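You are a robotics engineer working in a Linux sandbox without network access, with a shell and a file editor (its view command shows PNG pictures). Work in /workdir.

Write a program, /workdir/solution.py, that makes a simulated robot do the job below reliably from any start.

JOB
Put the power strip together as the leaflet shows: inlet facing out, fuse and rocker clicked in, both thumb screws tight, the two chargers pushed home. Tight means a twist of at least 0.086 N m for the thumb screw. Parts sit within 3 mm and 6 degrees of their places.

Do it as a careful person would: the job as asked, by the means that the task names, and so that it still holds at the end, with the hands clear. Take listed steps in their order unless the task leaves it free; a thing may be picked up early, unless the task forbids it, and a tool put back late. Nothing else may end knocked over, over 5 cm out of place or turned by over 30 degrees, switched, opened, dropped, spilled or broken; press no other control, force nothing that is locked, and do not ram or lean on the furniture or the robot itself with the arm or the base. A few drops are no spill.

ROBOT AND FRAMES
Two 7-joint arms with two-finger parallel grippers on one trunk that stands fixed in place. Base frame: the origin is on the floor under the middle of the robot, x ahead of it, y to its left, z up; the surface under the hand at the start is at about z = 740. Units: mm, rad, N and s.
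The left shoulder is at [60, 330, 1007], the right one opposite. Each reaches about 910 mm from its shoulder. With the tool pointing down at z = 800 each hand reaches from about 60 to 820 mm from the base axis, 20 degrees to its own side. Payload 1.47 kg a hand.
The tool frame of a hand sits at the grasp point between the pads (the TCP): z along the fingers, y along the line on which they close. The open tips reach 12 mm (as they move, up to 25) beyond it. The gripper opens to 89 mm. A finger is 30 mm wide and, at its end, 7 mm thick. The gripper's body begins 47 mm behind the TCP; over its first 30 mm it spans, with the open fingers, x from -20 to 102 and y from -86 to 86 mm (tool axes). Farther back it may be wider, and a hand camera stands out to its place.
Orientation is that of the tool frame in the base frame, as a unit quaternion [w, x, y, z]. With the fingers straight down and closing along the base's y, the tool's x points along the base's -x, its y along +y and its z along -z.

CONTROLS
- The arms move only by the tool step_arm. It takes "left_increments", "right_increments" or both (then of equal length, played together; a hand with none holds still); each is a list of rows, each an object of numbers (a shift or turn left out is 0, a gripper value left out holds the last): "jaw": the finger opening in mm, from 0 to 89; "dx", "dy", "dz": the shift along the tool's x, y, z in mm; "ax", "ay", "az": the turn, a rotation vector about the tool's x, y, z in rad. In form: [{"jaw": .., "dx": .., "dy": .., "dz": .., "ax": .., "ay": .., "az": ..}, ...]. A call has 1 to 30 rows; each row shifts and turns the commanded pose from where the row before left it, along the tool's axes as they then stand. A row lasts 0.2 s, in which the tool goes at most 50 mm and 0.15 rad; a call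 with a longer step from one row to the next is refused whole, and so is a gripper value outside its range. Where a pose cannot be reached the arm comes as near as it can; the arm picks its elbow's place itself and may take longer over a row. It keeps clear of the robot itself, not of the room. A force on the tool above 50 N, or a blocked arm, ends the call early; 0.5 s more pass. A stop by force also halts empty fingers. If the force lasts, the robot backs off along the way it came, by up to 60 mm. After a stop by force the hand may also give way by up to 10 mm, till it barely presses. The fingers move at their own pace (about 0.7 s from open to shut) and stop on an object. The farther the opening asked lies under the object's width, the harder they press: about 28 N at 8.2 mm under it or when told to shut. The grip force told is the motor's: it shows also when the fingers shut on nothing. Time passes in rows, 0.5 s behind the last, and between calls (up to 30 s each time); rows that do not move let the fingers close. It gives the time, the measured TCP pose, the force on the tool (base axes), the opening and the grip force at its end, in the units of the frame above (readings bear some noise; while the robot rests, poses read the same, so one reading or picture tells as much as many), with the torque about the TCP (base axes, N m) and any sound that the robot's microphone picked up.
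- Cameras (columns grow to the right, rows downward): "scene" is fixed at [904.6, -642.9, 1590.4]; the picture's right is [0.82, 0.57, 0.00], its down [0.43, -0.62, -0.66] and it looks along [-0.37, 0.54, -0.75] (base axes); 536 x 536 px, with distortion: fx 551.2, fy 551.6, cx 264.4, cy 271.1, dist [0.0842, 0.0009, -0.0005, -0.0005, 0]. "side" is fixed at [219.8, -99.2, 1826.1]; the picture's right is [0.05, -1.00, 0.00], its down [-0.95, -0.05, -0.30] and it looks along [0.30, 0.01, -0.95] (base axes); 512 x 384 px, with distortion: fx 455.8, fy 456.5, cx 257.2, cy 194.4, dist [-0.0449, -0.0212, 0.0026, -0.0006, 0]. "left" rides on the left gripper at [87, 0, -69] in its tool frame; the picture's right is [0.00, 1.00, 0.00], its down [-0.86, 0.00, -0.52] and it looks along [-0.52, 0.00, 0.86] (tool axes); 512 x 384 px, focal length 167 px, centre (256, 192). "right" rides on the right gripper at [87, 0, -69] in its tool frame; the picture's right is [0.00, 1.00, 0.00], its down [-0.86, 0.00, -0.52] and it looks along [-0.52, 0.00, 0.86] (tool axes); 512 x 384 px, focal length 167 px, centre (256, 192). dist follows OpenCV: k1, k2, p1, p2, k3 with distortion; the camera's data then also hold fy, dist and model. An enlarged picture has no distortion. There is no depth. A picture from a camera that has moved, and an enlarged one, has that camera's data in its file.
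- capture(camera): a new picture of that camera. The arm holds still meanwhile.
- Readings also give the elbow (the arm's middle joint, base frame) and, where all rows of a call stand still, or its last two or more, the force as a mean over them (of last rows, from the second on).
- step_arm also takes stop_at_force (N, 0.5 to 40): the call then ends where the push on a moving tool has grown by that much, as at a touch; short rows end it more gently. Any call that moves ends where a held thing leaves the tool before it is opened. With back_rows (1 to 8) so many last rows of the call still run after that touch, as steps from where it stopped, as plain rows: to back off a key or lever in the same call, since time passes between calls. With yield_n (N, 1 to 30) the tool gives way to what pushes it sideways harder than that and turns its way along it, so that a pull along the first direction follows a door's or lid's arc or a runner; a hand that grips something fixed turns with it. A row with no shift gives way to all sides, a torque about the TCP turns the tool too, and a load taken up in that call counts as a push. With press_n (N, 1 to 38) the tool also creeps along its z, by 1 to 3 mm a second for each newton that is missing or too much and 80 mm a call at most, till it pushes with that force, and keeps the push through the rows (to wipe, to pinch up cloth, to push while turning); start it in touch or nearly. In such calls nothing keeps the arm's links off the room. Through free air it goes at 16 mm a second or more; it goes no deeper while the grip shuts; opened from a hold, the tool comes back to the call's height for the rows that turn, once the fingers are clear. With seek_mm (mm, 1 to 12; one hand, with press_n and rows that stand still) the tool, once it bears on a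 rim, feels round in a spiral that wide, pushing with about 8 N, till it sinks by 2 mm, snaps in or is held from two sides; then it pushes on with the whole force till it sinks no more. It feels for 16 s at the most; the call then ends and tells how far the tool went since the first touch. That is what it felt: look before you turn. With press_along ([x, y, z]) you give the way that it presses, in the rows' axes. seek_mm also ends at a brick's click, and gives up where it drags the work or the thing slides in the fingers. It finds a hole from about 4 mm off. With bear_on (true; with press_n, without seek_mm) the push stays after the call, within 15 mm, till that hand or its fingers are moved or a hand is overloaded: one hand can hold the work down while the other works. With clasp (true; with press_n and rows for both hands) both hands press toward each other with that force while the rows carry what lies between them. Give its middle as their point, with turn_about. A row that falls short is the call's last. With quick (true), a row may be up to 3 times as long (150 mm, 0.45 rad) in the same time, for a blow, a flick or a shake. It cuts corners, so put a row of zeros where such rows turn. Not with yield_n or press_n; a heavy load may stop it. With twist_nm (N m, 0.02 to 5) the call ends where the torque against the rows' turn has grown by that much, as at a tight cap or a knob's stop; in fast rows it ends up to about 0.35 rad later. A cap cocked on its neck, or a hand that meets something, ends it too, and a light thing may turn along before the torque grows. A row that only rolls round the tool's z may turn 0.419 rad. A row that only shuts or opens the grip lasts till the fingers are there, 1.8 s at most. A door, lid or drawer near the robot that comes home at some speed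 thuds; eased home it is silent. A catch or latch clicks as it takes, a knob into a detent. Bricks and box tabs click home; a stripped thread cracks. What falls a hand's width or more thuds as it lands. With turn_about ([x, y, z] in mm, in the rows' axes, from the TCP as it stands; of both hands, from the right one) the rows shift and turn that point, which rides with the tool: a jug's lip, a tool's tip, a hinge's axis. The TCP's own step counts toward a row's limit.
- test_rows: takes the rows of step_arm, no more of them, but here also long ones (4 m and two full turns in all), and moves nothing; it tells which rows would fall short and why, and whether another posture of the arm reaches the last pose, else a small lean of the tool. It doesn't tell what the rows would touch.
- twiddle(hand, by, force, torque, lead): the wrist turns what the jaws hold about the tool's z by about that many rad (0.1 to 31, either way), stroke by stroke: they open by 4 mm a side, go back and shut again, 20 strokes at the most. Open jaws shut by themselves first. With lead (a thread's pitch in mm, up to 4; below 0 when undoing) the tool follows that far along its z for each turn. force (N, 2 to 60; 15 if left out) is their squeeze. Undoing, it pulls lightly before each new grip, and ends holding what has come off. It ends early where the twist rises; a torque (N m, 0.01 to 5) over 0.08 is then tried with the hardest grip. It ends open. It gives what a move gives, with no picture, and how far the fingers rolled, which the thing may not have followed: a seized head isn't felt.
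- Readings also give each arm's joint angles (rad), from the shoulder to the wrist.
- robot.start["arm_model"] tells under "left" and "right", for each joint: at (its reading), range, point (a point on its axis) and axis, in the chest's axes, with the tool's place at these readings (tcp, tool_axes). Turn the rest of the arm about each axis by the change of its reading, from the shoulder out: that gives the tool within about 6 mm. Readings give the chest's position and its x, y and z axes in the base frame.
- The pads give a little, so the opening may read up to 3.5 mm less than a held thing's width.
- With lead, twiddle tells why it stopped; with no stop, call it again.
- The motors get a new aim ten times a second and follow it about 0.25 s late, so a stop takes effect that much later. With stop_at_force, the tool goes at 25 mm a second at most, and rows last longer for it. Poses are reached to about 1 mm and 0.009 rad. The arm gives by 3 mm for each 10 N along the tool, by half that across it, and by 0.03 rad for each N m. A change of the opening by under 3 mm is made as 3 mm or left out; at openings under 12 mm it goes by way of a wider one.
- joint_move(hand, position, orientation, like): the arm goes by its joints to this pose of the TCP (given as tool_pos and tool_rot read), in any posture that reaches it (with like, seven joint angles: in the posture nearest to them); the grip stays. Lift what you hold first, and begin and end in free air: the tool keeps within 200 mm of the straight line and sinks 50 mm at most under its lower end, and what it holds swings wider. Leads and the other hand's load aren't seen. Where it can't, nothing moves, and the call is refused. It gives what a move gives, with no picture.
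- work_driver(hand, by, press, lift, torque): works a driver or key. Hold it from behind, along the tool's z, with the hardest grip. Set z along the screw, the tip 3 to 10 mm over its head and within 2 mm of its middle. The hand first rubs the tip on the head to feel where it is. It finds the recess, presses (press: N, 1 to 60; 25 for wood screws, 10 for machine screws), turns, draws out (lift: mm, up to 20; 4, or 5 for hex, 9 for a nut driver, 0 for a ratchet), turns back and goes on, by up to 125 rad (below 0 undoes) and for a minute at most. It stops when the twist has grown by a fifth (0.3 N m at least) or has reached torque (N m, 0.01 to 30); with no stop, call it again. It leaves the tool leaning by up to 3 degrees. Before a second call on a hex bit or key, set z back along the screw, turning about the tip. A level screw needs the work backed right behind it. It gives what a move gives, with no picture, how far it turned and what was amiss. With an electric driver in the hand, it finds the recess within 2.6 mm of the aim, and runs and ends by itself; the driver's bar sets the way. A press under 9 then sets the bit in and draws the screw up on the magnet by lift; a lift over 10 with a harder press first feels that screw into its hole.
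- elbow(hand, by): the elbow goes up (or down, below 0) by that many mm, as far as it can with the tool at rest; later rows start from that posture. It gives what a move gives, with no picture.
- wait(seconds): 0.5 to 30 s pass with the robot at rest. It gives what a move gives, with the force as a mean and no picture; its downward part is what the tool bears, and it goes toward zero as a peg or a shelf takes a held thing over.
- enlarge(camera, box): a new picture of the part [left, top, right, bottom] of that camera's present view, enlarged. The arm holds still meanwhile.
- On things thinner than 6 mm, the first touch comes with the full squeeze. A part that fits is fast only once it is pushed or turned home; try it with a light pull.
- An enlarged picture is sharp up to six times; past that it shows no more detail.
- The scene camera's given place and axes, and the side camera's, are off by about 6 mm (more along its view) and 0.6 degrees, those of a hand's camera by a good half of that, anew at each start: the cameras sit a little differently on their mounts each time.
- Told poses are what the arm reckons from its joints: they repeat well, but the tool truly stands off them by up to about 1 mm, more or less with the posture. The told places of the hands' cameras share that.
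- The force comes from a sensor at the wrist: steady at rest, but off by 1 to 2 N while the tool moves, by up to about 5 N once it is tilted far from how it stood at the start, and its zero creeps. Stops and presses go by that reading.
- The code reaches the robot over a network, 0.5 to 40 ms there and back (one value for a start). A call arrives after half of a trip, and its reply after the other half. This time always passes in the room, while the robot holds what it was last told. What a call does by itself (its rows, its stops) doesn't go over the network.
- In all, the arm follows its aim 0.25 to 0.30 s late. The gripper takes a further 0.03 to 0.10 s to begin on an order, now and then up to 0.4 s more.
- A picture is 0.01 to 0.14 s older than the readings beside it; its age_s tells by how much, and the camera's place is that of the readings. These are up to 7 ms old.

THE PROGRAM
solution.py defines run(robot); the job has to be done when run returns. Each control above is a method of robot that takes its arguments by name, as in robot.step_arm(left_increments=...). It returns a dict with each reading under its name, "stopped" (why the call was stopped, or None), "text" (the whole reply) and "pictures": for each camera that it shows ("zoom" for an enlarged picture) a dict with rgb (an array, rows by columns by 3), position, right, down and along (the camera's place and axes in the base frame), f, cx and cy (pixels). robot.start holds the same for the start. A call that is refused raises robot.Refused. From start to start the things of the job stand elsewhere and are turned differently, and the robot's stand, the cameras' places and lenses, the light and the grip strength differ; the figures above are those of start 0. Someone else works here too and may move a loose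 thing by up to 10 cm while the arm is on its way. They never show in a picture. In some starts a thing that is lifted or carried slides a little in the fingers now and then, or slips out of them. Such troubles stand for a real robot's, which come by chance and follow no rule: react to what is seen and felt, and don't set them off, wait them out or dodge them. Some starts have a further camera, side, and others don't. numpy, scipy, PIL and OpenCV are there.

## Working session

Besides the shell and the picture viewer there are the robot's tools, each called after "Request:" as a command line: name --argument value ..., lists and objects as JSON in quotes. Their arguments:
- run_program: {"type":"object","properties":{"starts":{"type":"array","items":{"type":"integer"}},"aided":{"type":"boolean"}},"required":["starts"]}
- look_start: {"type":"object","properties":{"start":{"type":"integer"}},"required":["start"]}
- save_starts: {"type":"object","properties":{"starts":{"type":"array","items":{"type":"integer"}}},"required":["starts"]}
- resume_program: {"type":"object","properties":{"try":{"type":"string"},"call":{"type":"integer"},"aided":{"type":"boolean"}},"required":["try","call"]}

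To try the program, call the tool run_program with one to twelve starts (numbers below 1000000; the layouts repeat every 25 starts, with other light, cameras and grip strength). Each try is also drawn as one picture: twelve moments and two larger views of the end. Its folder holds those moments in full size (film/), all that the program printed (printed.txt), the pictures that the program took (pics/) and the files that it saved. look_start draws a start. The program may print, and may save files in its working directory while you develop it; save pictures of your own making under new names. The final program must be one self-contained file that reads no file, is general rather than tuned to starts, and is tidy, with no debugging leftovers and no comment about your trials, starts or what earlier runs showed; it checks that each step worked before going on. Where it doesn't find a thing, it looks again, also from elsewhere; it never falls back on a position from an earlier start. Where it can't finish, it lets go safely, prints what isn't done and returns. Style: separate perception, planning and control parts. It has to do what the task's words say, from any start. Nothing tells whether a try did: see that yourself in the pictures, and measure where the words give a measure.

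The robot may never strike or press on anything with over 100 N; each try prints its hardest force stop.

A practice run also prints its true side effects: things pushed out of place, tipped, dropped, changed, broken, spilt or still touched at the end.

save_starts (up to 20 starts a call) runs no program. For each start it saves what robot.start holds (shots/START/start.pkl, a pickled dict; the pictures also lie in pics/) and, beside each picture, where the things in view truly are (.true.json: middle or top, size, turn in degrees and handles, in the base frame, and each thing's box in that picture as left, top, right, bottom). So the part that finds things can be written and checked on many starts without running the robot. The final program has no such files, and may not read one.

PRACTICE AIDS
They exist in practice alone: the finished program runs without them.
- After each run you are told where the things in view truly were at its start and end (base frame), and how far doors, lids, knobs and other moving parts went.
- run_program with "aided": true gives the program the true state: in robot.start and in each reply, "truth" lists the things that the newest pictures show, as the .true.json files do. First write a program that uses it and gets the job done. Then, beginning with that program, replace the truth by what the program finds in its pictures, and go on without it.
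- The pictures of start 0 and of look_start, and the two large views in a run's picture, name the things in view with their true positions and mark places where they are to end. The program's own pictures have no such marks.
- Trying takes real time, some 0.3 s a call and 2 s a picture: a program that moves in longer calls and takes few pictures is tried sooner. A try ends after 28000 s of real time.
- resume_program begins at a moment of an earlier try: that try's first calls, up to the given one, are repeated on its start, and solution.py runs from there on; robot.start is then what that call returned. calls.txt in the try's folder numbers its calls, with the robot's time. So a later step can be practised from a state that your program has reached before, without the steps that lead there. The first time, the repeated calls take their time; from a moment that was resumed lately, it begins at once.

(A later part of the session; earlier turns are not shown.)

```bash
cd /workdir && sed -n 615,690p runs/036_start1583/log.txt | cut -c1-170
```

```text
  #567 t715.9 step r n1 j  [352.2  60.  818.5] F [ 0.5 -0.8  0.6] w 32.1 0.1 
  #568 t718.9 step r n11 j {'stop_at_force': 5} [352.4  60.4 768.7] F [0.4 0.1 0.3] w 32.1 0.1 
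  #569 t721.3 step r n12 j {'stop_at_force': 3} [353.   60.1 765.3] F [ 0.3 -0.1  1.1] w 31.6 0.0  stopped in row 9 (right hand): force
  #570 t722.0 step r n1 j  [352.8  60.1 767.7] F [0.2 0.2 0.4] w 32.1 0.0 
  #571 t723.4 step r n3 j0.0  [352.7  60.1 767.7] F [0.3 0.1 0.5] w 18.1 27.5 
  #572 t724.7 step r n4 j  [352.5  60.  797.1] F [0.5 0.4 0.5] w 18.1 28.1 
  fit#573 held rocker e0.69 c1.00 seen0.56 d [-2.18 -0.29  1.55] [ 0.49 -0.99  0.52] at [379.71  60.98 779.56] 0.54/0.69
  #574 t725.8 join r n0 j  [330.3  60.4 826.8] F [ 0.2 -0.1  0.3] w 18.1 27.9 dq 0.02
  #575 t729.7 join r n0 j  [ 492.5 -103.7  882.5] F [0.5 0.1 0. ] w 18.1 28.0 dq 0.01
  #576 t730.8 join r n0 j  [ 552.7 -103.5  852.3] F [ 0.6  0.1 -0.1] w 18.1 27.7 dq 0.02
  fit#577 held rocker e0.68 c1.00 seen0.55 d [ 0.14 -0.07 -0.23] [0.1  0.11 0.37] at [ 535.32 -103.16  825.33] 0.68/0.71
  fit#578 locate cover e0.83 c0.98 seen0.53 d [-0.24  0.63 -0.04] [-0.02 -0.   -0.06] at [ 534.8  -179.13  775.46] 0.83/0.83
  #579 t732.8 step r n5 j {'stop_at_force': 5} [ 552.3 -103.8  832.3] F [0.5 0.4 0.4] w 18.1 28.2 
  fit#580 held rocker e0.70 c1.00 seen0.55 d [-0.03 -0.04 -0.  ] [0.12 0.07 0.08] at [ 534.77 -103.65  805.27] 0.70/0.74
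  #581 t735.2 step r n12 j {'stop_at_force': 3.5} [ 552.7 -103.4  826.5] F [0.6 0.1 0.6] w 18.1 28.5  stopped in row 8 (right hand): force
  high 4.58
  #582 t752.3 step r n2 j {'press_n': 8, 'seek_mm': 3, 'press_along': [0.49, -0.0, 0.87]} [ 556.2 -103.5  826.2] F [0.2 1.7 7.1] w 18.1 28.2  the right tool went since th
  high 4.29
  #583 t753.9 step r n4 j  [ 555.2 -105.9  847.9] F [0.7 0.3 0. ] w 18.1 28.4 
  fit#584 held rocker e0.67 c1.00 seen0.53 d [ 1.15  0.31 -1.84] [-0.17 -0.57 -0.5 ] at [ 539.51 -105.87  821.98] 0.47/0.67
  #585 t754.9 join r n0 j  [ 550.6 -103.   850.7] F [ 0.5  0.3 -0.1] w 18.1 27.7 dq 0.03
  fit#586 locate cover e0.78 c0.97 seen0.53 d [-0.2  -0.56  0.02] [ 0.02 -0.01  0.1 ] at [ 534.6  -179.7   775.52] 0.78/0.78
  #587 t756.5 step r n4 j {'stop_at_force': 5} [ 549.8 -103.2  831.2] F [0.5 0.3 0.1] w 18.1 28.2 
  fit#588 held rocker e0.70 c1.00 seen0.51 d [-0.14 -0.09  0.08] [-0.07  0.11  0.17] at [ 534.41 -103.04  805.24] 0.70/0.66
  #589 t758.9 step r n12 j {'stop_at_force': 3.5} [ 550.2 -103.   825.3] F [0.6 0.  0.8] w 18.1 28.3  stopped in row 8 (right hand): force
  high 4.2
  #590 t776.0 step r n2 j {'press_n': 8, 'seek_mm': 3, 'press_along': [0.48, -0.0, 0.88]} [ 548.3 -104.6  825.4] F [3.8 1.4 6.6] w 18.1 28.2  the right tool went since th
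  high 4.2
  #591 t777.4 step r n4 j  [ 545.3 -105.8  845.6] F [ 0.7  0.  -0.3] w 18.1 27.6 
  fit#592 held rocker e0.73 c1.00 seen0.52 d [ 0.09  0.04 -0.17] [ 0.04 -0.21 -0.06] at [ 530.04 -105.25  819.66] 0.73/0.72
  #593 t778.4 join r n0 j  [ 550.2 -103.5  851.3] F [0.8 0.3 0.1] w 18.1 28.2 dq 0.03
  fit#594 locate cover e0.87 c0.96 seen0.53 d [-0.61 -0.62 -0.18] [ 0.01 -0.01  0.14] at [ 534.   -180.31  775.32] 0.87/0.87
  #595 t780.2 step r n5 j {'stop_at_force': 5} [ 549.4 -104.4  831.1] F [1.  0.2 0. ] w 18.1 27.8 
  fit#596 held rocker e0.78 c0.81 seen0.63 d [ 4.82  0.34 -0.24] [-0.65 -9.03 -0.94] at [ 538.67 -104.64  803.04] 0.70/0.78
  fit#597 locate cover e0.90 c0.96 seen0.45 d [ 0.07  0.19 -0.25] [-0.   -0.    0.08] at [ 534.08 -180.11  775.25] 0.90/0.90
  #598 t781.6 step r n2 j {'stop_at_force': 5} [ 540.5 -104.2  834.2] F [ 0.7  0.4 -0.3] w 18.1 27.6 
  fit#599 held rocker e0.62 c0.84 seen0.81 d [ 0.19  0.15 -0.14] [-0.1   0.1   0.33] at [ 534.17 -104.65  804.74] 0.62/0.67
  #600 t783.7 step r n12 j {'stop_at_force': 3.5} [ 540.4 -103.7  830.2] F [0.8 0.  0.6] w 18.1 27.9  stopped in row 6 (right hand): force
  high 6.1
  #601 t800.8 step r n2 j {'press_n': 8, 'seek_mm': 3, 'press_along': [0.33, -0.0, 0.94]} [ 541.5 -103.8  826.1] F [-1.1  1.8  7.2] w 18.1 28.6  the right tool went since
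  high 2.07
  #602 t802.2 step r n4 j  [ 540.5 -106.4  850. ] F [ 0.7  0.2 -0.1] w 18.1 28.1 
  fit#603 held rocker e0.69 c1.00 seen0.50 d [-7.04 -0.25  0.07] [-0.14 -0.61 -0.59] at [ 527.78 -106.59  823.33] 0.38/0.69
  #604 t803.2 join r n0 j  [ 546.2 -104.4  852.5] F [ 0.8  0.2 -0.2] w 18.1 28.0 dq 0.03
>> rocker: the rocker doesn't go into its seat
  FORGET rocker [ 534. -104.  825.] assemble
  #605 t804.6 step r n4 j  [ 545.9 -104.5  881.5] F [0.5 0.2 0. ] w 18.1 28.1 
  #606 t806.2 join r n0 j  [ 672.6 -200.3  824.7] F [ 0.9  0.1 -0.3] w 18.1 28.1 dq 0.01
  #607 t811.6 step r n30 j {'stop_at_force': 3.5} [ 673.7 -199.6  774.6] F [0.5 0.1 0.7] w 18.1 27.6  stopped in row 24 (right hand): force
  #608 t812.7 step r n2 j30.1  [ 673.7 -199.6  774.6] F [0.7 0.1 0.3] w 30.5 0.2 
  #609 t814.3 step r n5 j  [ 673.1 -200.   818.8] F [ 0.6  0.1 -0.2] w 30.5 0.1 
  #610 t816.1 step r n4 j89.0  [ 673.4 -200.1  819.8] F [0.8 0.2 0.1] w 88.8 0.0 
  #611 t819.1 join r n0 j  [ 473.4 -104.8  987.1] F [0.7 0.  0.3] w 88.8 0.1 dq 0.01
  fit#616 rescan green charger e0.84 c0.97 seen1.00 d [-1.3   0.1  -0.06] [0.01 0.02 0.07] at [425.5  -55.28 757.66] 
  fit#617 rescan yellow charger e0.83 c0.96 seen1.00 d [-0.07  1.41  0.28] [-0.06 -0.04  0.39] at [678.32  38.25 758.29] 
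  ident#618 rocker e0.72 c1.00 seen1.00 s0.72 [ 663. -199.  748.] [0. 0. 1.]
  ident#619 thumb screw e0.36 c0.37 seen1.00 s0.19 [ 519. -197.  800.] [0.96 0.02 0.28]
  ident#620 thumb screw e0.22 c0.49 seen1.00 s0.14 [333. -19. 749.] [ 1.    0.   -0.01]
  ident#621 thumb screw e0.80 c0.52 seen1.00 s0.51 [506. 191. 756.] [ 1. -0.  0.]
  ident#622 thumb screw e0.26 c0.53 seen0.93 s0.17 [ 517. -153.  796.] [1.   0.   0.08]
  ident#623 thumb screw e0.35 c0.45 seen1.00 s0.20 [ 518. -240.  798.] [0.98 0.01 0.22]
  #624 t826.7 join r n0 j  [ 662.3 -197.   863.3] F [0.9 0.3 0.1] w 88.8 0.0 dq 0.02
  #626 t829.5 join r n0 j  [ 666.  -198.5  862.1] F [0.8 0.1 0.1] w 88.8 0.0 dq 0.01
  #628 t832.4 join r n0 j  [ 662.6 -201.1  862.9] F [0.9 0.3 0.3] w 88.8 0.0 dq 0.01
  fit#625 study rocker e0.83 c0.96 seen1.00 d [ 0.22 -0.23 -0.53] [179.98   1.67  -0.02] at [ 663.6  -199.29  747.65] 
  fit#627 study rocker e0.89 c0.93 seen1.00 d [ 0.22 -0.23 -0.53] [179.98   1.67  -0.02] at [ 663.6  -199.29  747.65] 
  fit#629 study rocker e0.86 c0.99 seen1.00 d [ 0.22 -0.23 -0.53] [179.98   1.67  -0.02] at [ 663.6  -199.29  747.65] 
  STUDIED rocker s0.82 kept True [ 663.6  -199.29  747.65] -90 180 15s
== state 11b call 629 cpu 197
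STEP 11 rocker
  fit#630 inspect cover e0.88 c0.98 seen0.73 d [ 0.17  1.05 -0.02] [ 0.04  0.01 -0.1 ] at [ 534.25 -179.06  775.22] 0.88/0.87/0.88
  misfit [-1.05  0.18  0.1   0.11]
 plan rocker [ 663.6  -199.29  747.65] 2.4s ('right', 'w', 26.0, 'lean', 60, 30, 'cost', 9.41, False, array([-6.  ,  0.  , 28.93]))
  #631 t855.4 join r n0 j  [ 663.9 -221.5  817.4] F [0.7 0.1 0. ] w 88.8 0.0 dq 0.04
  fit#632 follow thumb screw e0.73 c0.94 seen1.00 d [ 0.05 -0.46 -0.23] [0.01 0.02 0.52] at [ 717.16 -132.15  748.75] 
  fit#633 tight rocker e0.93 c1.00 seen1.00 d [ 0.18 -0.73  0.3 ] [-0.09  0.    0.4 ] at [ 663.78 -200.02  747.95] 
```

```bash
cd /workdir && sed -n 478,515p runs/036_start1589/log.txt | cut -c1-170; echo; sed -n 466,484p runs/036_start1583/log.txt | cut -c1-170; echo; sed -n 196,216p runs/036_start1596/log.txt | cut -c1-170
```

```text
  high 5.15
  #436 t629.0 step r n2 j {'press_n': 8, 'seek_mm': 3, 'press_along': [0.52, 0.0, 0.85]} [552.7 -52.  825.6] F [-0.7 -1.1  1.2] w 18.1 28.1  the right tool went since the
  high 3.57
  #437 t630.4 step r n4 j  [552.5 -52.  852.1] F [ 0.  -0.4 -0.3] w 18.1 28.5 
  fit#438 held rocker e0.70 c1.00 seen0.63 d [-0.52  0.05 -0.14] [-0.23 -1.88  0.17] at [533.41 -52.29 825.57] 0.54/0.70
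  #439 t631.5 join r n0 j  [552.4 -54.8 852.6] F [-0.4 -0.4 -0.2] w 18.1 27.9 dq 0.02
  fit#440 locate cover e0.78 c0.97 seen0.53 d [0.34 1.9  0.02] [ 0.   -0.01 -0.05] at [ 534.76 -128.71  775.52] 0.78/0.78
  #441 t633.1 step r n4 j {'stop_at_force': 5} [552.4 -53.3 832.9] F [ 0.  -0.3  0. ] w 18.1 27.9 
  fit#442 held rocker e0.71 c1.00 seen0.61 d [ 0.   -0.03 -0.01] [-0.   -0.01 -0.04] at [534.09 -52.85 805.18] 0.71/0.70
  #443 t635.5 step r n12 j {'stop_at_force': 3.5} [552.2 -53.1 827.3] F [ 0.  -0.4  0.3] w 18.1 28.0  stopped in row 8 (right hand): force
  high 4.63
  #444 t652.7 step r n2 j {'press_n': 8, 'seek_mm': 3, 'press_along': [0.49, 0.01, 0.87]} [550.6 -52.9 825.9] F [ 0.2 -5.5  7.7] w 18.1 28.2  the right tool went since th
  high 3.26
  #445 t654.1 step r n4 j  [548.4 -50.1 848. ] F [-0.1 -0.4 -0.3] w 18.1 27.4 
  fit#446 held rocker e0.91 c0.83 seen0.62 d [-8.09 -0.13 -0.51] [ 0.28 12.41 -0.1 ] at [523.58 -49.23 824.95] 0.67/0.91
  NOWAY right [563.53 -52.94 844.59] [-0.67  0.01 -0.75] posture None insert
== state way446 call 446 cpu 136
>> rocker: no free way was found for the arm
  FORGET rocker [524. -49. 825.] assemble
  #447 t655.7 step r n4 j  [548.  -50.4 878.2] F [-0.2 -0.4 -0.4] w 18.1 27.7 
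  #448 t657.2 join r n0 j  [444.1 -40.8 823.1] F [-0.1 -0.5 -0.1] w 18.1 28.7 dq 0.03
  #449 t661.9 step r n30 j {'stop_at_force': 3.5} [445.2 -40.7 780.9] F [ 0.7 -0.4  1.3] w 18.1 27.5  stopped in row 20 (right hand): force
  #450 t663.0 step r n2 j30.1  [445.2 -40.4 780.8] F [ 0.1 -1.   2.8] w 30.0 0.2 
  #451 t664.6 step r n5 j  [444.8 -40.4 825.6] F [-0.1 -0.4 -0.1] w 30.0 0.0 
  #452 t666.4 step r n4 j89.0  [444.8 -40.7 825.1] F [ 0.  -0.6 -0.2] w 88.3 0.0 
  #453 t668.2 join r n0 j  [475.  -50.2 986.2] F [-0.1 -0.2 -0.2] w 88.3 0.0 dq 0.12
  ident#458 rocker e0.94 c0.65 seen1.00 s0.69 [434. -40. 747.] [-0. -0. -1.]
  #459 t672.4 join r n0 j  [433.3 -37.  861.1] F [-0.1 -0.5  0. ] w 88.7 0.1 dq 0.01
  #461 t675.1 join r n0 j  [436.9 -39.6 861.1] F [ 0.  -0.4 -0.2] w 88.7 0.0 dq 0.03
  #463 t678.0 join r n0 j  [433.1 -41.7 860.7] F [ 0.2 -0.5  0.1] w 88.7 0.0 dq 0.02
  fit#460 study rocker e0.83 c1.00 seen1.00 d [0.31 0.18 0.34] [-0.01  0.03  0.73] at [434.59 -39.5  747.65] 
  fit#462 study rocker e0.86 c0.51 seen1.00 d [0.31 0.18 0.34] [-0.01  0.03  0.73] at [434.59 -39.5  747.65] 
  fit#464 study rocker e0.85 c0.99 seen1.00 d [0.31 0.18 0.34] [-0.01  0.03  0.73] at [434.59 -39.5  747.65] 
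  STUDIED rocker s0.74 kept True [434.59 -39.5  747.65] -89 180 20s
== state 11b call 464 cpu 157
STEP 11 rocker
  fit#465 inspect cover e0.79 c0.94 seen0.57 d [-1.02 -0.29 -0.03] [-0.04  0.02 -0.15] at [ 533.74 -129.    775.49] 0.79/0.79/0.80
  misfit [ 0.28 -1.02  0.09  0.15]

== state 9 call 437 cpu 109
STEP 9 socket cup
 plan socket cup [ 712.07 -527.65  758.24] 0.2s ('right', 'w', 44.0, 'lean', 0, 0, 'cost', 1.31, True, array([ 0.  ,  0.  , 18.91]))
  #438 t512.5 join r n0 j  [ 712.  -527.6  827.2] F [ 0.1  0.6 -0.3] w 88.8 0.1 dq 0.01
  fit#439 follow socket cup e0.88 c0.99 seen1.00 d [ 0.09  0.65 -0.74] [ 0.02 -0.02  0.06] at [ 712.16 -527.    757.51] 
  #440 t514.1 step r n3 j58.0  [ 712.1 -527.3  827.4] F [ 0.1  0.3 -0.4] w 58.1 0.2 
  #441 t514.8 step r n1 j  [ 712.1 -527.3  827.4] F [ 0.1  0.4 -0.3] w 58.1 0.0 
  #442 t517.6 step r n11 j {'stop_at_force': 5} [ 712.1 -527.   776.4] F [ 0.1  0.4 -0.3] w 58.1 0.1 
  #443 t519.6 step r n4 j0.0  [ 712.1 -527.1  776.6] F [ 0.1  0.3 -0.2] w 0.0 22.8 
  #444 t521.3 step r n4 j58.0  [ 712.1 -527.1  776.6] F [ 0.1  0.4 -0.3] w 58.1 0.0 
>> socket cup: the fingers shut to 0.0 mm, not on the socket cup
  #445 t523.1 step r n6 j  [ 712.3 -527.2  822. ] F [0.2 0.3 0.1] w 58.1 0.2 
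  #446 t524.6 step r n3 j89.0  [ 712.3 -527.1  822. ] F [0.2 0.4 0. ] w 88.8 0.0 
  #447 t526.4 join r n0 j  [ 638.4 -526.7  986.9] F [ 0.3 -0.2  0. ] w 88.8 0.1 dq 0.01
  fit#452 rescan socket cup e0.01 c0.00 seen1.00 d [-10.26   4.42   0.49] [ 0.   -0.02  2.11] at [ 701.9  -522.58  758.  ] 
  FORGET socket cup [ 712. -527.  758.] look_over
  ident#453 socket cup e0.95 c1.00 seen1.00 s0.95 [ 633. -530.  758.] [-0. -0.  1.]
  ident#454 thumb screw e0.13 c1.00 seen0.83 s0.13 [ 874. -410.  749.] [ 1.  0. -0.]
  ident#455 thumb screw e0.32 c0.38 seen0.65 s0.17 [ 523. -329.  762.] [ 1.    0.   -0.03]

  #211 t212.4 join l n0 j  [502.4 -80.9 817.6] F [-0.3  0.2  0.7] w 88.7 0.1 dq 0.02
  fit#212 follow rocker e0.74 c1.00 seen1.00 d [-0.76 -0.29  0.29] [ 0.03  0.   -0.94] at [563.94 -74.51 748.43] 
  fit#213 follow fuse e0.79 c0.89 seen1.00 d [-0.5  -0.49  0.32] [-0.   -0.01 -0.01] at [501.31 -81.75 743.46] 
  fit#214 follow socket cup e0.75 c1.00 seen0.55 d [-0.47 -1.92 -1.02] [ 0.11 -0.12 -0.07] at [ 544.94 -164.85  757.17] 
  #215 t214.5 step l n3 j46.0  [501.9 -81.2 817.2] F [-0.2  0.   0.6] w 46.1 0.0 
  #216 t215.3 step l n1 j  [501.9 -81.2 817.2] F [-0.3  0.   0.5] w 46.1 0.1 
  #217 t217.8 step l n10 j {'stop_at_force': 5} [501.2 -81.4 766.8] F [-0.5 -0.1  0.5] w 45.5 0.1 
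  #218 t220.4 step l n12 j {'stop_at_force': 3} [501.3 -81.8 763.7] F [-0.4  0.1  1.1] w 46.1 0.0  stopped in row 10 (left hand): force
  #219 t221.1 step l n1 j  [501.1 -81.6 766.6] F [-0.5  0.   0.6] w 45.5 0.1 
  #220 t222.7 step l n3 j0.0  [501.1 -81.5 767.4] F [-0.4 -0.2  0.5] w 0.0 21.8 
  #221 t224.3 step l n3 j46.0  [501.1 -81.5 767.4] F [-0.6  0.1  0.6] w 46.4 0.0 
>> fuse: the fingers shut to 0.0 mm, not on the fuse
  #222 t225.8 step l n5 j  [501.4 -81.5 812.6] F [ 0.1 -0.1  0.4] w 46.4 0.1 
  #223 t227.4 step l n3 j89.0  [501.4 -81.5 812.2] F [-0.3  0.2  0.5] w 88.7 0.1 
  #224 t230.2 join l n0 j  [511.8 279.4 978.2] F [-0.7 -0.2  0.5] w 88.7 0.1 dq 0.08
  #225 t232.3 join l n0 j  [ 290.   469.1 1019.9] F [-0.1  0.   0.4] w 88.7 0.0 dq 0.01
  #226 t235.0 join r n0 j  [427.9 -82.  986.6] F [0.4 0.2 0. ] w 88.7 0.0 dq 0.00
  fit#231 rescan socket cup e0.92 c1.00 seen1.00 d [-0.25  1.99  1.4 ] [-0.09  0.15  0.01] at [ 544.68 -162.86  758.56] 
  fit#232 rescan switch block e0.92 c0.89 seen1.00 d [-0.53  0.5   0.14] [0.   0.04 0.07] at [491.18  49.95 759.18] 
  fit#233 rescan rocker e0.75 c1.00 seen1.00 d [-0.03  0.45 -0.06] [-0.    0.01  0.54] at [563.91 -74.07 748.36] 
  ident#234 thumb screw e0.34 c0.39 seen0.76 s0.18 [ 620. -149.  759.] [ 1.   -0.    0.01]
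```

```bash
cd /workdir && for r in 1583 1589; do echo "## $r"; grep -n "ident.*rocker\|STUDIED rocker\|plan rocker\|tight rocker" runs/036_start$r/log.txt | tr -s ' ' | cut -c1-150; done; echo; for d in runs/0[23]*; do s=${d##*start}; l=$((s%25)); if [ -f $d/log.txt ]; then echo "$l $(basename $d) $(grep -m2 'ident.* rocker' $d/log.txt | tr -s ' ' | cut -d' ' -f4- | tr '\n' '|')"; fi; done | sort -n | cut -c1-170 | awk '{print}' | grep -c .
```

```text
## 1583
26: ident#46 rocker e0.78 c0.92 seen1.00 s0.73 [ 471. -194. 748.] [-0. -0. 1.]
565: plan rocker [ 472.02 -193.57 748.06] 1.3s ('right', 'w', 18.0, 'lean', 0, 0, 'cost', 1.8, True, array([ 0. , 0. , 25.46]))
571: ident#526 rocker e0.65 c1.00 seen1.00 s0.65 [ 472. -193. 748.] [0. 0. 1.]
583: STUDIED rocker s0.77 kept True [ 471.58 -192.69 747.65] 90 180 24s
585: fit#539 tight rocker e0.57 c0.62 seen1.00 d [-1.63 -0.08 0.55] [ 0.01 -0.01 0.14] at [ 469.95 -192.77 748.2 ] 
586: plan rocker [ 471.58 -192.69 747.65] 2.3s ('left', 'w', 18.0, 'lean', 30, 60, 'cost', 7.99, False, array([ 0. , 0. , 28.71]))
590: fit#543 tight rocker e0.77 c1.00 seen1.00 d [-2.54 0.89 0.66] [ 0. -0.05 0.51] at [ 469.04 -191.81 748.31] 
608: plan rocker [379.22 60.42 752.84] 0.3s ('right', 'w', 18.0, 'lean', 60, 30, 'cost', 3.93, True, array([-0. , 0. , 30.71]))
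670: ident#618 rocker e0.72 c1.00 seen1.00 s0.72 [ 663. -199. 748.] [0. 0. 1.]
682: STUDIED rocker s0.82 kept True [ 663.6 -199.29 747.65] -90 180 15s
687: plan rocker [ 663.6 -199.29 747.65] 2.4s ('right', 'w', 26.0, 'lean', 60, 30, 'cost', 9.41, False, array([-6. , 0. , 28.93]))
690: fit#633 tight rocker e0.93 c1.00 seen1.00 d [ 0.18 -0.73 0.3 ] [-0.09 0. 0.4 ] at [ 663.78 -200.02 747.95] 
708: plan rocker [ 519.79 -439.96 748.84] 0.3s ('right', 'w', 26.0, 'lean', 30, 60, 'cost', 4.81, True, array([11. , 0. , 30.93]))
## 1589
24: ident#44 rocker e0.81 c1.00 seen1.00 s0.81 [462. -84. 748.] [-0. -0. 1.]
60: ident#87 rocker e0.68 c0.45 seen1.00 s0.40 [463. -81. 748.] [-0. -0. 1.]
72: STUDIED rocker s0.54 kept True [462.46 -82.54 747.65] -145 180 16s
78: fit#108 tight rocker e0.80 c1.00 seen1.00 d [-0.51 -0.69 -0.01] [ 0.02 -0.03 0.76] at [461.95 -83.23 747.64] 
197: fit#208 tight rocker e0.74 c1.00 seen1.00 d [0.34 0.32 0.57] [-0.06 -0.01 0.1 ] at [462.29 -82.91 748.2 ] 
429: plan rocker [462.29 -82.91 748.2 ] 3.8s ('right', 'w', 18.0, 'lean', 30, 60, 'cost', 8.0, False, array([ 0. , 0. , 28.71]))
431: fit#393 tight rocker e0.77 c1.00 seen1.00 d [-1.4 1.07 0.92] [ 0.06 0.05 -0.19] at [460.89 -81.85 749.13] 
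447: plan rocker [399.39 -20.75 752.84] 0.9s ('right', 'w', 18.0, 'lean', 60, 30, 'cost', 3.99, True, array([-0. , 0. , 30.71]))
504: ident#458 rocker e0.94 c0.65 seen1.00 s0.69 [434. -40. 747.] [-0. -0. -1.]
511: STUDIED rocker s0.74 kept True [434.59 -39.5 747.65] -89 180 20s
516: plan rocker [434.59 -39.5 747.65] 1.3s ('left', 'w', 18.0, 'lean', 30, 60, 'cost', 8.16, False, array([ 0. , 0. , 28.71]))
520: fit#469 tight rocker e0.82 c1.00 seen1.00 d [-0.69 0.15 1.22] [0.01 0.01 0.1 ] at [433.9 -39.35 748.87] 
537: plan rocker [399.37 18.91 752.84] 0.2s ('left', 'w', 18.0, 'lean', 45, 45, 'cost', 3.84, True, array([ 6. , 0. , 32.1]))

93
```

```bash
cd /workdir && sed -n 1,330p src/40_scene.py
```

```text
FIXTURES = (BASE, RACK, CRADLE, LEAFLET)
COUNTS = {BASE: 1, RACK: 1, COVER: 1, CUP: 4, GREEN_CHARGER: 1, YELLOW_CHARGER: 1, SWITCH: 1, RAIL: 2, BAR: 1, INLET: 1,
          ROCKER: 1, CRADLE: 1, SCREW: 2, FUSE: 1}
DULL = ("white", "grey", "black")
POSSIBLE, LIKELY, GOOD, CERTAIN = 0.18, 0.36, 0.52, 0.68
LYING_FLAT = covariance_of((5, 5, 0.4), (0.1, 0.1, 6))
LEANING = covariance_of((4, 4, 0.4), 3)
LYING_ANYHOW = covariance_of(4, 5)


@dataclass(eq=False)
class Thing:
    kind: Kind
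    pose: np.ndarray
    score: float = 1.0
    seat: Seat = None
    attempts: int = 0           # how often it was pressed or turned without coming home
    disturbed: bool = False     # whether it may have come to lie anyhow, which one picture can't measure
    studied: bool = False       # whether it has been measured from several sides

    @property
    def seated(self):
        return self.seat is not None

    @property
    def position(self):
        return self.pose[:3, 3]

    @property
    def points(self):
        return carry(self.pose, self.kind.shape.points)

    @property
    def loose(self):
        return not self.seated and self.kind not in FIXTURES

    @property
    def sure(self):
        return self.seated or self.score > (GOOD if self.studied else CERTAIN)

    def encloses(self, points):
        return within(carry(inverse(self.pose), points), self.kind.shape.low - 1, self.kind.shape.high + 1).all(-1)

    def distance_to(self, point):
        return self.kind.shape.gap_to(carry(inverse(self.pose), point)[None], 999)


@dataclass
class Held:
    """A thing between the fingers, and its pose in the tool's axes."""
    thing: Thing
    pose: np.ndarray


def resting(kind, rotation, place, level):
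    """The pose in which a thing so turned lies on a level."""
    return frame(rotation, (*place[:2], level - (kind.shape.points @ rotation[2]).min()))


def nearest_rest(kind, rotation):
    ups = np.array([rotation @ twin[:3, :3] @ up for up in kind.rests for twin in kind.twins])
    return turn(aligning(ups[ups[:, 2].argmax()], Z)) @ rotation


def attitudes(kind, pose):
    """Poses that a thing seen roughly so may truly have: turned anyhow, though a long thing keeps its heading."""
    if kind.long:
        yaws = heading(pose[:3, 0]) + np.array([0, np.pi])[::kind.symmetry]
        rotations = [turn(yaw * Z) @ turn(pitch * DEG * Y) @ turn(roll * DEG * X)
                     for yaw in yaws for pitch in range(-21, 22, 3) for roll in range(0, 360, 18)]
    else:
        lying = [turn(yaw * DEG * Z) @ turn(aligning(up, Z)) for up in (*kind.rests, Z) for yaw in range(0, 360, 15)]
        rotations = [*lying, *Rotation.random(150 + 1500 // len(kind.twins), 0).as_matrix()]
    middle = kind.shape.points.mean(0)
    return [frame(rotation, carry(pose, middle) - rotation @ middle) for rotation in rotations]


def footprints(kind, up, points):
    """The rotations and places in which a thing, with this side up, covers most of the points on the table."""
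    cell, laid = max(2.0, kind.shape.radius / 40), turn(aligning(up, Z))
    coloured = np.vstack([corners_of(s) for s in kind.shape.solids if s.colour == kind.colour]) @ laid.T
    middle, size = (coloured.max(0) + coloured.min(0)) / 2, np.ptp(coloured, axis=0)
    half_turn = kind.reversible or (kind.symmetry > 1 and abs(up[2]) == 1)
    found = []
    for yaw in spread(0, np.pi if half_turn else 2 * np.pi, min(5 / kind.shape.radius, 0.26)):
        local = points[:, :2] @ turn(yaw * Z)[:2, :2] / cell
        origin = local.min(0) - 2
        cells = np.int32(np.rint(local - origin))
        counts = np.zeros(cells.max(0) + 3, np.float32)
        np.add.at(counts, tuple(cells.T), 1)
        counts = cv2.boxFilter(counts, -1, np.int32(size[1::-1] / cell / 2 + 0.5) * 2 + 1, normalize=False,
                               borderType=cv2.BORDER_CONSTANT)
        best = np.argwhere(counts > 0.97 * counts.max())
        best = best[length(best - best.mean(0)).argmin()]
        found.append((counts.max(), turn(yaw * Z) @ laid, turn(yaw * Z) @ (np.r_[(best + origin) * cell, 0] - middle)))
    most = max(count for count, _, _ in found)
    return [(rotation, place) for count, rotation, place in sorted(found, key=lambda f: -f[0]) if count > 0.72 * most]


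def longest_border(points, most):
    """The straight piece facing the robot, so long at most, that has the most points: its axes, and those in them."""
    best = np.eye(3), points[:0]
    for axes in (turn(yaw * DEG * Z) for yaw in range(-40, 41)):
        local = points @ axes
        for ahead in np.unique(np.rint(local[:, 0] / 4) * 4):
            line = local[np.abs(local[:, 0] - ahead) < 5]
            if len(line) > len(best[1]):
                pieces = within(line[:, 1] - line[:, 1:2], -1, most)
                best = max(best, (axes, line[pieces[pieces.sum(1).argmax()]]), key=lambda piece: len(piece[1]))
    return best


class Scene:
    """What is known of the table and the things on it."""

    def __init__(self):
        self.things = []
        self.table_low, self.table_high = np.full(2, np.inf), np.full(2, -np.inf)
        self.bare_table = self.white_borders = np.empty((0, 3))
        self.last_places = {}       # where a thing of each kind was last lost from sight
        self.setbacks = []          # poses of the tool at which something went wrong

    def of_kind(self, kind):
        return [thing for thing in self.things if thing.kind is kind]

    def spare(self, kind):
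        return [thing for thing in self.of_kind(kind) if thing.loose]

    def strays(self):
        """The things that lie loose on the strip."""
        to_base = inverse(self.of_kind(BASE)[0].pose)
        return [thing for thing in self.things
                if thing.loose and (np.abs(carry(to_base, thing.points)) < COVER.shape.high - 2)[:, :2].all(1).any()]

    def missing(self):
        return [kind for kind, count in COUNTS.items() if len(self.of_kind(kind)) < count]

    def ground(self, points):
        """The height of the table, or of what is fixed on it, under each point. Rims don't count."""
        heights = np.full(len(points), float(TABLE))
        for thing in self.things:
            if not thing.loose and thing.kind is not LEAFLET:
                shape, local = thing.kind.shape, carry(inverse(thing.pose), points)
                over = (np.abs(local[:, None, :2] - shape.middles[:, :2]) < shape.halves[:, :2] - 3).all(2)
                tops = thing.position[2] + shape.middles[:, 2] + shape.halves[:, 2]
                heights = np.maximum(heights, (over * tops).max(1))
        return heights

    def close_up(self, camera, points, margin, without=()):
        """A picture of the points, told what else may stand before them."""
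        picture = camera.picture_of(points, margin)
        middle = np.mean(points, 0)
        picture.obstacles += [(thing.kind.shape, thing.pose, -1.0) for thing in self.things
                              if thing not in without and thing.kind is not LEAFLET and thing.distance_to(middle) < 99]
        return picture

    def learn_table(self, picture):
        """Widens the table's known bounds by the largest patch of its colour."""
        mask = cv2.morphologyEx(np.uint8(picture.mask("table")), cv2.MORPH_OPEN, np.ones((7, 7)))
        contours = cv2.findContours(mask, cv2.RETR_EXTERNAL, cv2.CHAIN_APPROX_NONE)[0]
        if contours:
            border = picture.on_level(max(contours, key=cv2.contourArea)[:, 0], TABLE)[:, :2]
            low, high = np.percentile(border, (2, 98), axis=0)
            self.table_low, self.table_high = np.minimum(self.table_low, low), np.maximum(self.table_high, high)

    def unexplained(self, picture, kind):
        """The pixels of a kind's colour that neither the hand nor a known thing accounts for."""
        hand, hand_pose, _ = picture.obstacles[0]
        fingers = [solid for solid in hand.solids if solid.high[1] > -40]
        mask = picture.mask(kind.colour) & ~picture.silhouette(fingers, hand_pose, 1)
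        for thing in self.things:
            doubtful = thing.kind is kind and not thing.sure
            covered = thing.kind is BASE and kind is COVER and COVER in self.last_places
            if not (doubtful or covered):
                solids = [s for s in thing.kind.shape.solids
                          if s.colour == kind.colour or thing.kind is LEAFLET or (thing.loose and kind.colour in DULL)]
                mask &= ~picture.silhouette(solids, thing.pose, 2)
        return cv2.morphologyEx(np.uint8(mask), cv2.MORPH_OPEN, np.ones((3, 3)))

    def likeliest_blob(self, picture, kind, tried):
        """The pixels of the patch on the table that comes nearest to such a thing in size."""
        mask = self.unexplained(picture, kind) * ~tried
        labels = cv2.connectedComponents(cv2.dilate(mask, np.ones((5, 5))))[1]
        pixels, labels, blobs = np.c_[columns, rows], labels[rows, columns], []
        usual = min((kind.shape.faces[2] == kind.colour).sum() * kind.shape.spacing ** 2,
                    np.prod(np.sort(kind.shape.high - kind.shape.low)[1:]))
        for label in np.flatnonzero(np.bincount(labels) > 20):
            blob = pixels[labels == label]
            middle = picture.on_level(blob.mean(0), TABLE + 10)
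            size = len(blob) / picture.scale_at(middle) ** 2 / usual
            if within(size, 0.15, 7) and within(middle[:2], self.table_low - 15, self.table_high + 15).all():
                blobs.append((abs(np.log(size)), blob))
        return min(blobs, key=lambda item: item[0], default=(0, None))[1]

    def refit(self, picture, kind, pose):
        """Fits a thing near a pose, on whatever lies under it: flat, unless the picture shows that it isn't."""
        def grounded(place, rotation):
            slope, result = (picture.eye - place) / (picture.eye[2] - place[2]), frame(rotation, place)
            for stage in range(1 if kind in FIXTURES else 3):
                points = carry(result, kind.shape.points)
                result = shifted(result, ((self.ground(points) if stage else TABLE) - points[:, 2]).max() * slope)
            return result

        shape, starts = kind.shape, (pose, grounded(pose[:3, 3], pose[:3, :3]))
        slid = [shifted(start, way * along * pose[:3, 0])
                for start in starts for way in (1, -1) for along in np.arange(18, shape.high[0] / 2, 18)]
        free = plainest(0.06, *(best_fit(picture, shape, poses, 9, LYING_ANYHOW) for poses in (starts, slid) if poses))
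        place, rotation = free.pose[:3, 3], free.pose[:3, :3]
        flat, leaning = (fit(picture, shape, start, Estimate(start, covariance)) for start, covariance in (
            (grounded(place, nearest_rest(kind, rotation)), LYING_FLAT), (grounded(place, rotation), LEANING)))
        alone = all(other.gap_to(carry(inverse(at) @ flat.pose, shape.points), 4) > 3
                    for other, at, _ in picture.obstacles)
        return flat if kind in FIXTURES else plainest(0.02 + 1 / shape.radius + 0.1 * alone, flat, leaning, free)

    def identify(self, camera, picture, kind, blob):
        """Looks closely at a patch and fits the thing to it, in each way that it may lie."""
        best, close = None, None
        level = TABLE if kind in FIXTURES else self.ground(picture.on_level([blob.mean(0)], TABLE + 10))[0]
        doubtful = [thing for thing in self.of_kind(kind) if not thing.sure]
        for up in kind.rests:
            heights = kind.shape.faces[0] @ up
            points = picture.on_level(blob[some_of(len(blob), 1500)], level + np.median(heights) - heights.min())
            poses = [resting(kind, rotation, place, level) for rotation, place in footprints(kind, up, points)]
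            close = close or self.close_up(camera, carry(poses[0], kind.shape.corners), 14, doubtful)
            estimate = best_fit(close, kind.shape, poses, 8 + kind.shape.radius / 12, LYING_ANYHOW, keep=4)
            best = estimate if best is None or estimate.score > best.score + 0.04 else best
            if best.score > CERTAIN + 0.1:
                break
        return self.refit(close, kind, best.pose) if best.score > 0.6 * LIKELY else best

    def add(self, kind, estimate):
        """Keeps the likeliest of a kind, and of things in one place, though a fallen cover may lie over others."""
        new = Thing(kind, estimate.pose, estimate.score * estimate.seen ** 0.3)
        rivals = [thing for thing in self.things if not thing.seated and thing.loose == new.loose
                  and (thing.encloses(new.position) or new.encloses(thing.position))
                  and not (COVER in self.last_places and (thing.kind is COVER) != (kind is COVER))]
        same = next((rival for rival in rivals if rival.kind is kind), new)
        if len(set(self.of_kind(kind)) - set(rivals)) == COUNTS[kind]:
            rivals.append(min(self.of_kind(kind), key=lambda thing: thing.score + thing.seated))
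        if all(rival.score < new.score and not rival.seated for rival in rivals):
            same.pose, same.score = new.pose, new.score
            same.disturbed, same.studied = same.disturbed or same.studied or kind in self.last_places, False
            self.things = [thing for thing in self.things if thing not in rivals] + [same]

    def follow(self, camera, thing):
        """Measures a thing anew. Tells whether it is "seen", "hidden" or "gone"."""
        if not camera.faces(thing.position):
            return "hidden"
        picture = self.close_up(camera, carry(thing.pose, thing.kind.shape.corners), 12, [thing])
        if picture.outline(thing.kind.shape, thing.pose, 200)[3] < 0.5:
            return "hidden"
        estimate = (best_fit(picture, thing.kind.shape, [thing.pose], 6, LYING_FLAT) if thing.studied
                    else self.refit(picture, thing.kind, thing.pose))
        if not estimate.plausible or max(estimate.score, 0.7 * estimate.edges) < 0.55 * thing.score:
            return "gone"
        thing.pose, thing.score = estimate.pose, estimate.score
        return "seen"

    def study(self, pictures, thing):
        """Measures a thing that may lie anyhow by pictures from several sides. Drops it if they don't bear it out."""
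        def sunk(estimate):
            points = carry(estimate.pose, shape.points)
            return max((self.ground(points) - points[:, 2]).max() - 2.5, 0)

        kind, shape = thing.kind, thing.kind.shape
        starts = [thing.pose, *search_views(pictures, shape, attitudes(kind, thing.pose), 30)]
        best = max((fit_views(pictures, shape, start) for start in starts), key=lambda e: e.score - 0.04 * sunk(e))
        thing.pose, thing.score, thing.studied = best.pose, best.score, True
        flat = resting(kind, nearest_rest(kind, best.pose[:3, :3]), thing.position, self.ground(thing.points).max())
        if length(carry(flat, shape.points) - thing.points).max() < 3.5:
            thing.pose = flat
        if not best.plausible or (kind is COVER and sunk(best) > 8):
            self.things.remove(thing)

    def forget(self, thing):
        self.things.remove(thing)
        self.last_places[thing.kind] = thing.position

    def scan(self, camera):
        """Looks over the camera's view for what is missing or in doubt, and measures anew what lies loose there."""
        picture, known = camera.panorama(), [thing for thing in self.things if thing.loose]
        self.learn_table(picture)
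        self.find_leaflet(picture)
        for kind, count in COUNTS.items():
            for thing in self.of_kind(kind):
                if (thing in known and length(thing.position[:2] - picture.eye[:2]) < 220
                        and self.follow(camera, thing) == "gone"):
                    self.forget(thing)
            tried = np.zeros(picture.rgb.shape[:2], bool)
            enough = POSSIBLE if kind in self.last_places and kind.colour not in DULL else LIKELY
            for _ in range(count + 3):
                sure = sum(thing.sure for thing in self.of_kind(kind))
                blob = self.likeliest_blob(picture, kind, tried) if sure < count else None
                if blob is None:
                    break
                estimate = self.identify(camera, picture, kind, blob)
                covered = picture.silhouette(kind.shape.solids, estimate.pose, 2.5)
                tried |= covered
                if estimate.score < 0.6 * LIKELY or covered[blob[:, 1], blob[:, 0]].mean() < 0.15:
                    tried[blob[:, 1], blob[:, 0]] = True
                if estimate.score > enough and estimate.seen > 0.45:
                    self.add(kind, estimate)

    def find_leaflet(self, picture):
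        """Its foot is the longest straight border of a large white patch with table before it and none seen behind it.

        While only a part of that has been seen, it is taken to go on at either end."""
        def gathered(known, mask):
            rows, columns = np.nonzero(mask[::2, ::2])
            seen = np.rint(picture.on_level(2 * np.c_[columns, rows], TABLE) / 4) * 4
            return np.unique(np.vstack([known, seen]), axis=0)

        self.things = [thing for thing in self.things if thing.kind is not LEAFLET]
        white = cv2.morphologyEx(self.unexplained(picture, LEAFLET), cv2.MORPH_CLOSE, np.ones((9, 9)))
        white, table = cv2.morphologyEx(white, cv2.MORPH_OPEN, np.ones((25, 25))), np.uint8(picture.mask("table"))
        self.bare_table = gathered(self.bare_table, cv2.erode(table, np.ones((15, 15))))
        self.white_borders = points = gathered(self.white_borders, cv2.dilate(white, np.ones((9, 9))) * table)
        points = points[within(points[:, :2], self.table_low + (250, 60), self.table_high - (0, 60)).all(1)]
        points = points[KDTree(self.bare_table).query(points[:, None] + np.outer(range(30, 120, 8), X))[0].min(1) > 4]
        for thing in self.of_kind(COVER):
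            if thing.sure:
                points = points[(np.abs(carry(inverse(thing.pose), points)) > COVER.shape.high + 12)[:, :2].any(1)]
        half_width = LEAFLET.shape.high[1]
        axes, foot = longest_border(points, 2 * half_width + 10)
        if len(foot) > 40:
            for middle in {round(foot[:, 1].min() + half_width, -1), round(foot[:, 1].max() - half_width, -1)}:
                place = axes @ (foot[:, 0].mean(), middle, TABLE)
                self.things.append(Thing(LEAFLET, frame(axes @ turn(LEAFLET_LEAN * Y), place)))
```

```bash
cd /workdir && sed -n 565,586p runs/036_start1583/log.txt | tr -s ' ' | cut -c1-150; sed -n 58,73p runs/036_start1589/log.txt | tr -s ' ' | cut -c1-150; cat dev/pic.py; grep -h "STUDIED rocker" runs/*/log.txt | tr -s ' '
```

```text
 plan rocker [ 472.02 -193.57 748.06] 1.3s ('right', 'w', 18.0, 'lean', 0, 0, 'cost', 1.8, True, array([ 0. , 0. , 25.46]))
 #517 t630.3 join r n0 j [ 471.7 -193.2 827.2] F [0.2 0.4 0.2] w 88.8 0.0 dq 0.09
 fit#518 follow rocker e0.74 c0.52 seen0.91 d [-1.55 1.04 -0.51] [ 0.03 -0.07 0.99] at [ 470.47 -192.52 747.55] 
 #519 t633.3 join r n0 j [ 468.2 -266.6 896.8] F [0.5 0.4 0.4] w 88.8 0.0 dq 0.09
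 ident#524 green charger e0.81 c1.00 seen0.06 s0.81 [450. -45. 758.] [ 0. 1. -0.]
 fit#525 rescan rocker e0.66 c1.00 seen1.00 d [ 1.63 -0.27 0.55] [-0.02 0.04 0.19] at [ 472.1 -192.79 748.09] 
 ident#526 rocker e0.65 c1.00 seen1.00 s0.65 [ 472. -193. 748.] [0. 0. 1.]
 ident#527 thumb screw e0.22 c0.46 seen1.00 s0.13 [ 336. -100. 751.] [ 1. 0. -0.01]
 ident#528 thumb screw e0.21 c0.56 seen0.90 s0.14 [ 517. -144. 796.] [1. 0. 0.03]
 ident#529 thumb screw e0.22 c0.32 seen1.00 s0.11 [ 516. -200. 802.] [ 1. 0. -0.03]
 ident#530 thumb screw e0.19 c0.45 seen1.00 s0.11 [ 517. -248. 799.] [ 1. -0. 0.05]
 ident#531 thumb screw e0.28 c0.26 seen0.65 s0.13 [ 537. -104. 797.] [1. 0. 0.02]
 #532 t640.3 join r n0 j [ 470.9 -189.5 861.7] F [0.5 0.7 0.2] w 88.8 0.1 dq 0.01
 #534 t643.1 join r n0 j [ 474.8 -192.5 862.3] F [0.1 0.5 0.1] w 88.8 0.1 dq 0.10
 #536 t646.0 join r n0 j [ 470.7 -195. 861.7] F [0.2 0.4 0.4] w 88.8 0.0 dq 0.06
 fit#533 study rocker e0.80 c0.94 seen1.00 d [-0.51 0.1 -0.44] [ -0.77 -180. -0. ] at [ 471.58 -192.69 747.65] 
 fit#535 study rocker e0.62 c0.72 seen1.00 d [-0.51 0.1 -0.44] [ -0.77 -180. -0. ] at [ 471.58 -192.69 747.65] 
 fit#537 study rocker e0.81 c0.91 seen1.00 d [-0.51 0.1 -0.44] [ -0.77 -180. -0. ] at [ 471.58 -192.69 747.65] 
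 STUDIED rocker s0.77 kept True [ 471.58 -192.69 747.65] 90 180 24s
 #538 t673.1 join r n0 j [ 471.6 -193.4 826.7] F [0.7 0.3 0.3] w 88.8 0.0 dq 0.03
 fit#539 tight rocker e0.57 c0.62 seen1.00 d [-1.63 -0.08 0.55] [ 0.01 -0.01 0.14] at [ 469.95 -192.77 748.2 ] 
 plan rocker [ 471.58 -192.69 747.65] 2.3s ('left', 'w', 18.0, 'lean', 30, 60, 'cost', 7.99, False, array([ 0. , 0. , 28.71]))
 fit#86 rescan rocker e0.44 c0.42 seen1.00 d [8.17 1.41 0.05] [0.02 0.01 2.44] at [470.19 -82.97 747.94] 
 FORGET rocker [462. -84. 748.] look_over
 ident#87 rocker e0.68 c0.45 seen1.00 s0.40 [463. -81. 748.] [-0. -0. 1.]
 fit#88 rescan thumb screw e0.74 c0.98 seen1.00 d [ 1.27 0.5 -0.07] [ 0. 0. -0.64] at [706.31 55.17 748.8 ] 
 ident#89 fuse e0.62 c0.83 seen1.00 s0.54 [414. -50. 743.] [1. 0. 0.]
 ident#90 fuse e0.33 c0.92 seen1.00 s0.31 [ 333. -476. 743.] [1. 0. 0.]
 ident#91 fuse e0.43 c0.32 seen0.54 s0.21 [507. 36. 748.] [ 1. -0. 0.04]
 ident#92 fuse e0.46 c0.23 seen1.00 s0.19 [475. -77. 745.] [ 0.99 -0. 0.16]
 #93 t67.3 join r n0 j [461.3 -79.1 861.7] F [-0.2 -0.1 0. ] w 88.3 0.1 dq 0.03
 #95 t70.1 join r n0 j [464.7 -80.6 861.3] F [-0.2 -0.2 0. ] w 88.3 0.0 dq 0.08
 #97 t73.0 join r n0 j [461.8 -82.7 861.2] F [-0.1 -0.2 -0.2] w 88.3 0.1 dq 0.01
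 fit#94 study rocker e0.42 c1.00 seen1.00 d [-0.05 -1.71 -0.27] [-106.22 145.31 -0. ] at [462.46 -82.54 747.65] 
 fit#96 study rocker e0.72 c0.82 seen1.00 d [-0.05 -1.71 -0.27] [-106.22 145.31 -0. ] at [462.46 -82.54 747.65] 
 fit#98 study rocker e0.48 c0.93 seen1.00 d [-0.05 -1.71 -0.27] [-106.22 145.31 -0. ] at [462.46 -82.54 747.65] 
 STUDIED rocker s0.54 kept True [462.46 -82.54 747.65] -145 180 16s
 #99 t91.3 join r n0 j [ 387.1 -125.8 1026.9] F [ 0. -0.1 0.1] w 88.3 0.1 dq 0.01
#!/usr/bin/env python3
# dev/pic.py RUNGLOB cols scale call...   (call 'pN' = panorama from N..N+3) -> v/a.png
import glob,cv2,numpy as np,sys
R=glob.glob(f'/workdir/runs/{sys.argv[1]}*')[0];cols,sc=int(sys.argv[2]),float(sys.argv[3])
ns=[int(l.split()[0]) for l in open(R+'/calls.txt') if 'enlarge' in l];fs=sorted(glob.glob(R+'/pics/*_zoom.png'),key=lambda f:int(f.split('/')[-1][:-9]));F=dict(zip(ns[-len(fs):],fs));L=[]
for a in sys.argv[4:]:
    if a[0]=='p': n=int(a[1:]);t=[cv2.imread(F[n+k]) for k in range(4)];im=np.vstack([np.hstack(t[:2]),np.hstack(t[2:])])
    elif a[0]=='f': im=cv2.imread(glob.glob(f'{R}/f{int(a[1:]):04d}_*')[0])
    else: im=cv2.imread(F[int(a)])
    im=cv2.resize(im,(int(512*sc),int(384*sc)),interpolation=cv2.INTER_AREA);cv2.putText(im,a,(3,im.shape[0]-5),0,.5,(255,255,0),1);L.append(im)
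while len(L)%cols:L.append(np.zeros_like(L[0]))
cv2.imwrite('/workdir/v/a.png',np.vstack([np.hstack(L[i:i+cols]) for i in range(0,len(L),cols)]))
 STUDIED rocker s0.74 kept True [502.04 162.55 748. ] 111 0 32s
 STUDIED rocker s0.79 kept True [520.41 -56.22 748. ] -65 0 21s
 STUDIED rocker s0.83 kept True [ 512.6 -139.79 748. ] -53 0 22s
 STUDIED rocker s0.74 kept True [ 471.59 -193.01 748. ] 90 0 40s
 STUDIED rocker s0.71 kept True [520.35 51.76 748. ] 116 0 25s
 STUDIED rocker s0.65 kept True [461.97 -82.62 748. ] 35 0 22s
 STUDIED rocker s0.83 kept True [563.47 -74.83 748. ] -115 0 28s
 STUDIED rocker s0.78 kept True [524.45 -89.2 748. ] 33 0 18s
 STUDIED rocker s0.73 kept True [519.98 53.32 748. ] 117 0 15s
 STUDIED rocker s0.77 kept True [520.29 52.91 748. ] -63 0 15s
 STUDIED rocker s0.80 kept True [635.07 46.72 794.3 ] 91 1 18s
 STUDIED rocker s0.77 kept True [435.81 58.12 748. ] 109 0 16s
 STUDIED rocker s0.75 kept True [435.97 58.13 748. ] -72 0 15s
 STUDIED rocker s0.77 kept True [435.91 58.03 748. ] -71 0 14s
 STUDIED rocker s0.77 kept True [435.81 58.21 748. ] 109 0 15s
 STUDIED rocker s0.75 kept True [436.05 57.9 748. ] 108 0 15s
 STUDIED rocker s0.78 kept True [435.88 58.06 748. ] 108 0 13s
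 STUDIED rocker s0.74 kept True [435.9 57.98 748. ] -71 0 14s
 STUDIED rocker s0.23 kept False [ 461.41 -139.61 748. ] 172 0 14s
 STUDIED rocker s0.20 kept False [ 461.67 -139.6 748. ] -9 0 14s
 STUDIED rocker s0.21 kept False [ 461.46 -139.41 748. ] -8 0 15s
 STUDIED rocker s0.21 kept False [ 461.43 -139.58 748. ] -9 0 14s
 STUDIED rocker s0.23 kept False [ 461.08 -139.48 748. ] 172 0 14s
 STUDIED rocker s0.44 kept True [ 464.42 -139.39 752.56] 171 1 12s
 STUDIED rocker s0.39 kept True [ 466.59 -137.55 758.6 ] 172 146 12s
 STUDIED rocker s0.41 kept True [ 445.02 -199.98 747.65] 91 180 15s
 STUDIED rocker s0.77 kept True [ 471.58 -192.69 747.65] 90 180 24s
 STUDIED rocker s0.82 kept True [ 663.6 -199.29 747.65] -90 180 15s
 STUDIED rocker s0.74 kept True [519.2 52.81 748. ] 117 0 16s
 STUDIED rocker s0.54 kept True [462.46 -82.54 747.65] -145 180 16s
 STUDIED rocker s0.74 kept True [434.59 -39.5 747.65] -89 180 20s
 STUDIED rocker s0.58 kept True [519.72 -54.55 748. ] 115 0 14s
```

```bash
cd /workdir && dev/pic.py '036*1583' 3 0.7 533 535 537 625 627 629 && cp v/a.png v/b.png && dev/pic.py '036*1589' 3 0.7 94 96 98 460 462 464 && python3 -c "
import cv2,numpy as np
cv2.imwrite('v/a.png',np.vstack([cv2.imread('v/b.png'),cv2.imread('v/a.png')]))"
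```

```text
(no output)
```

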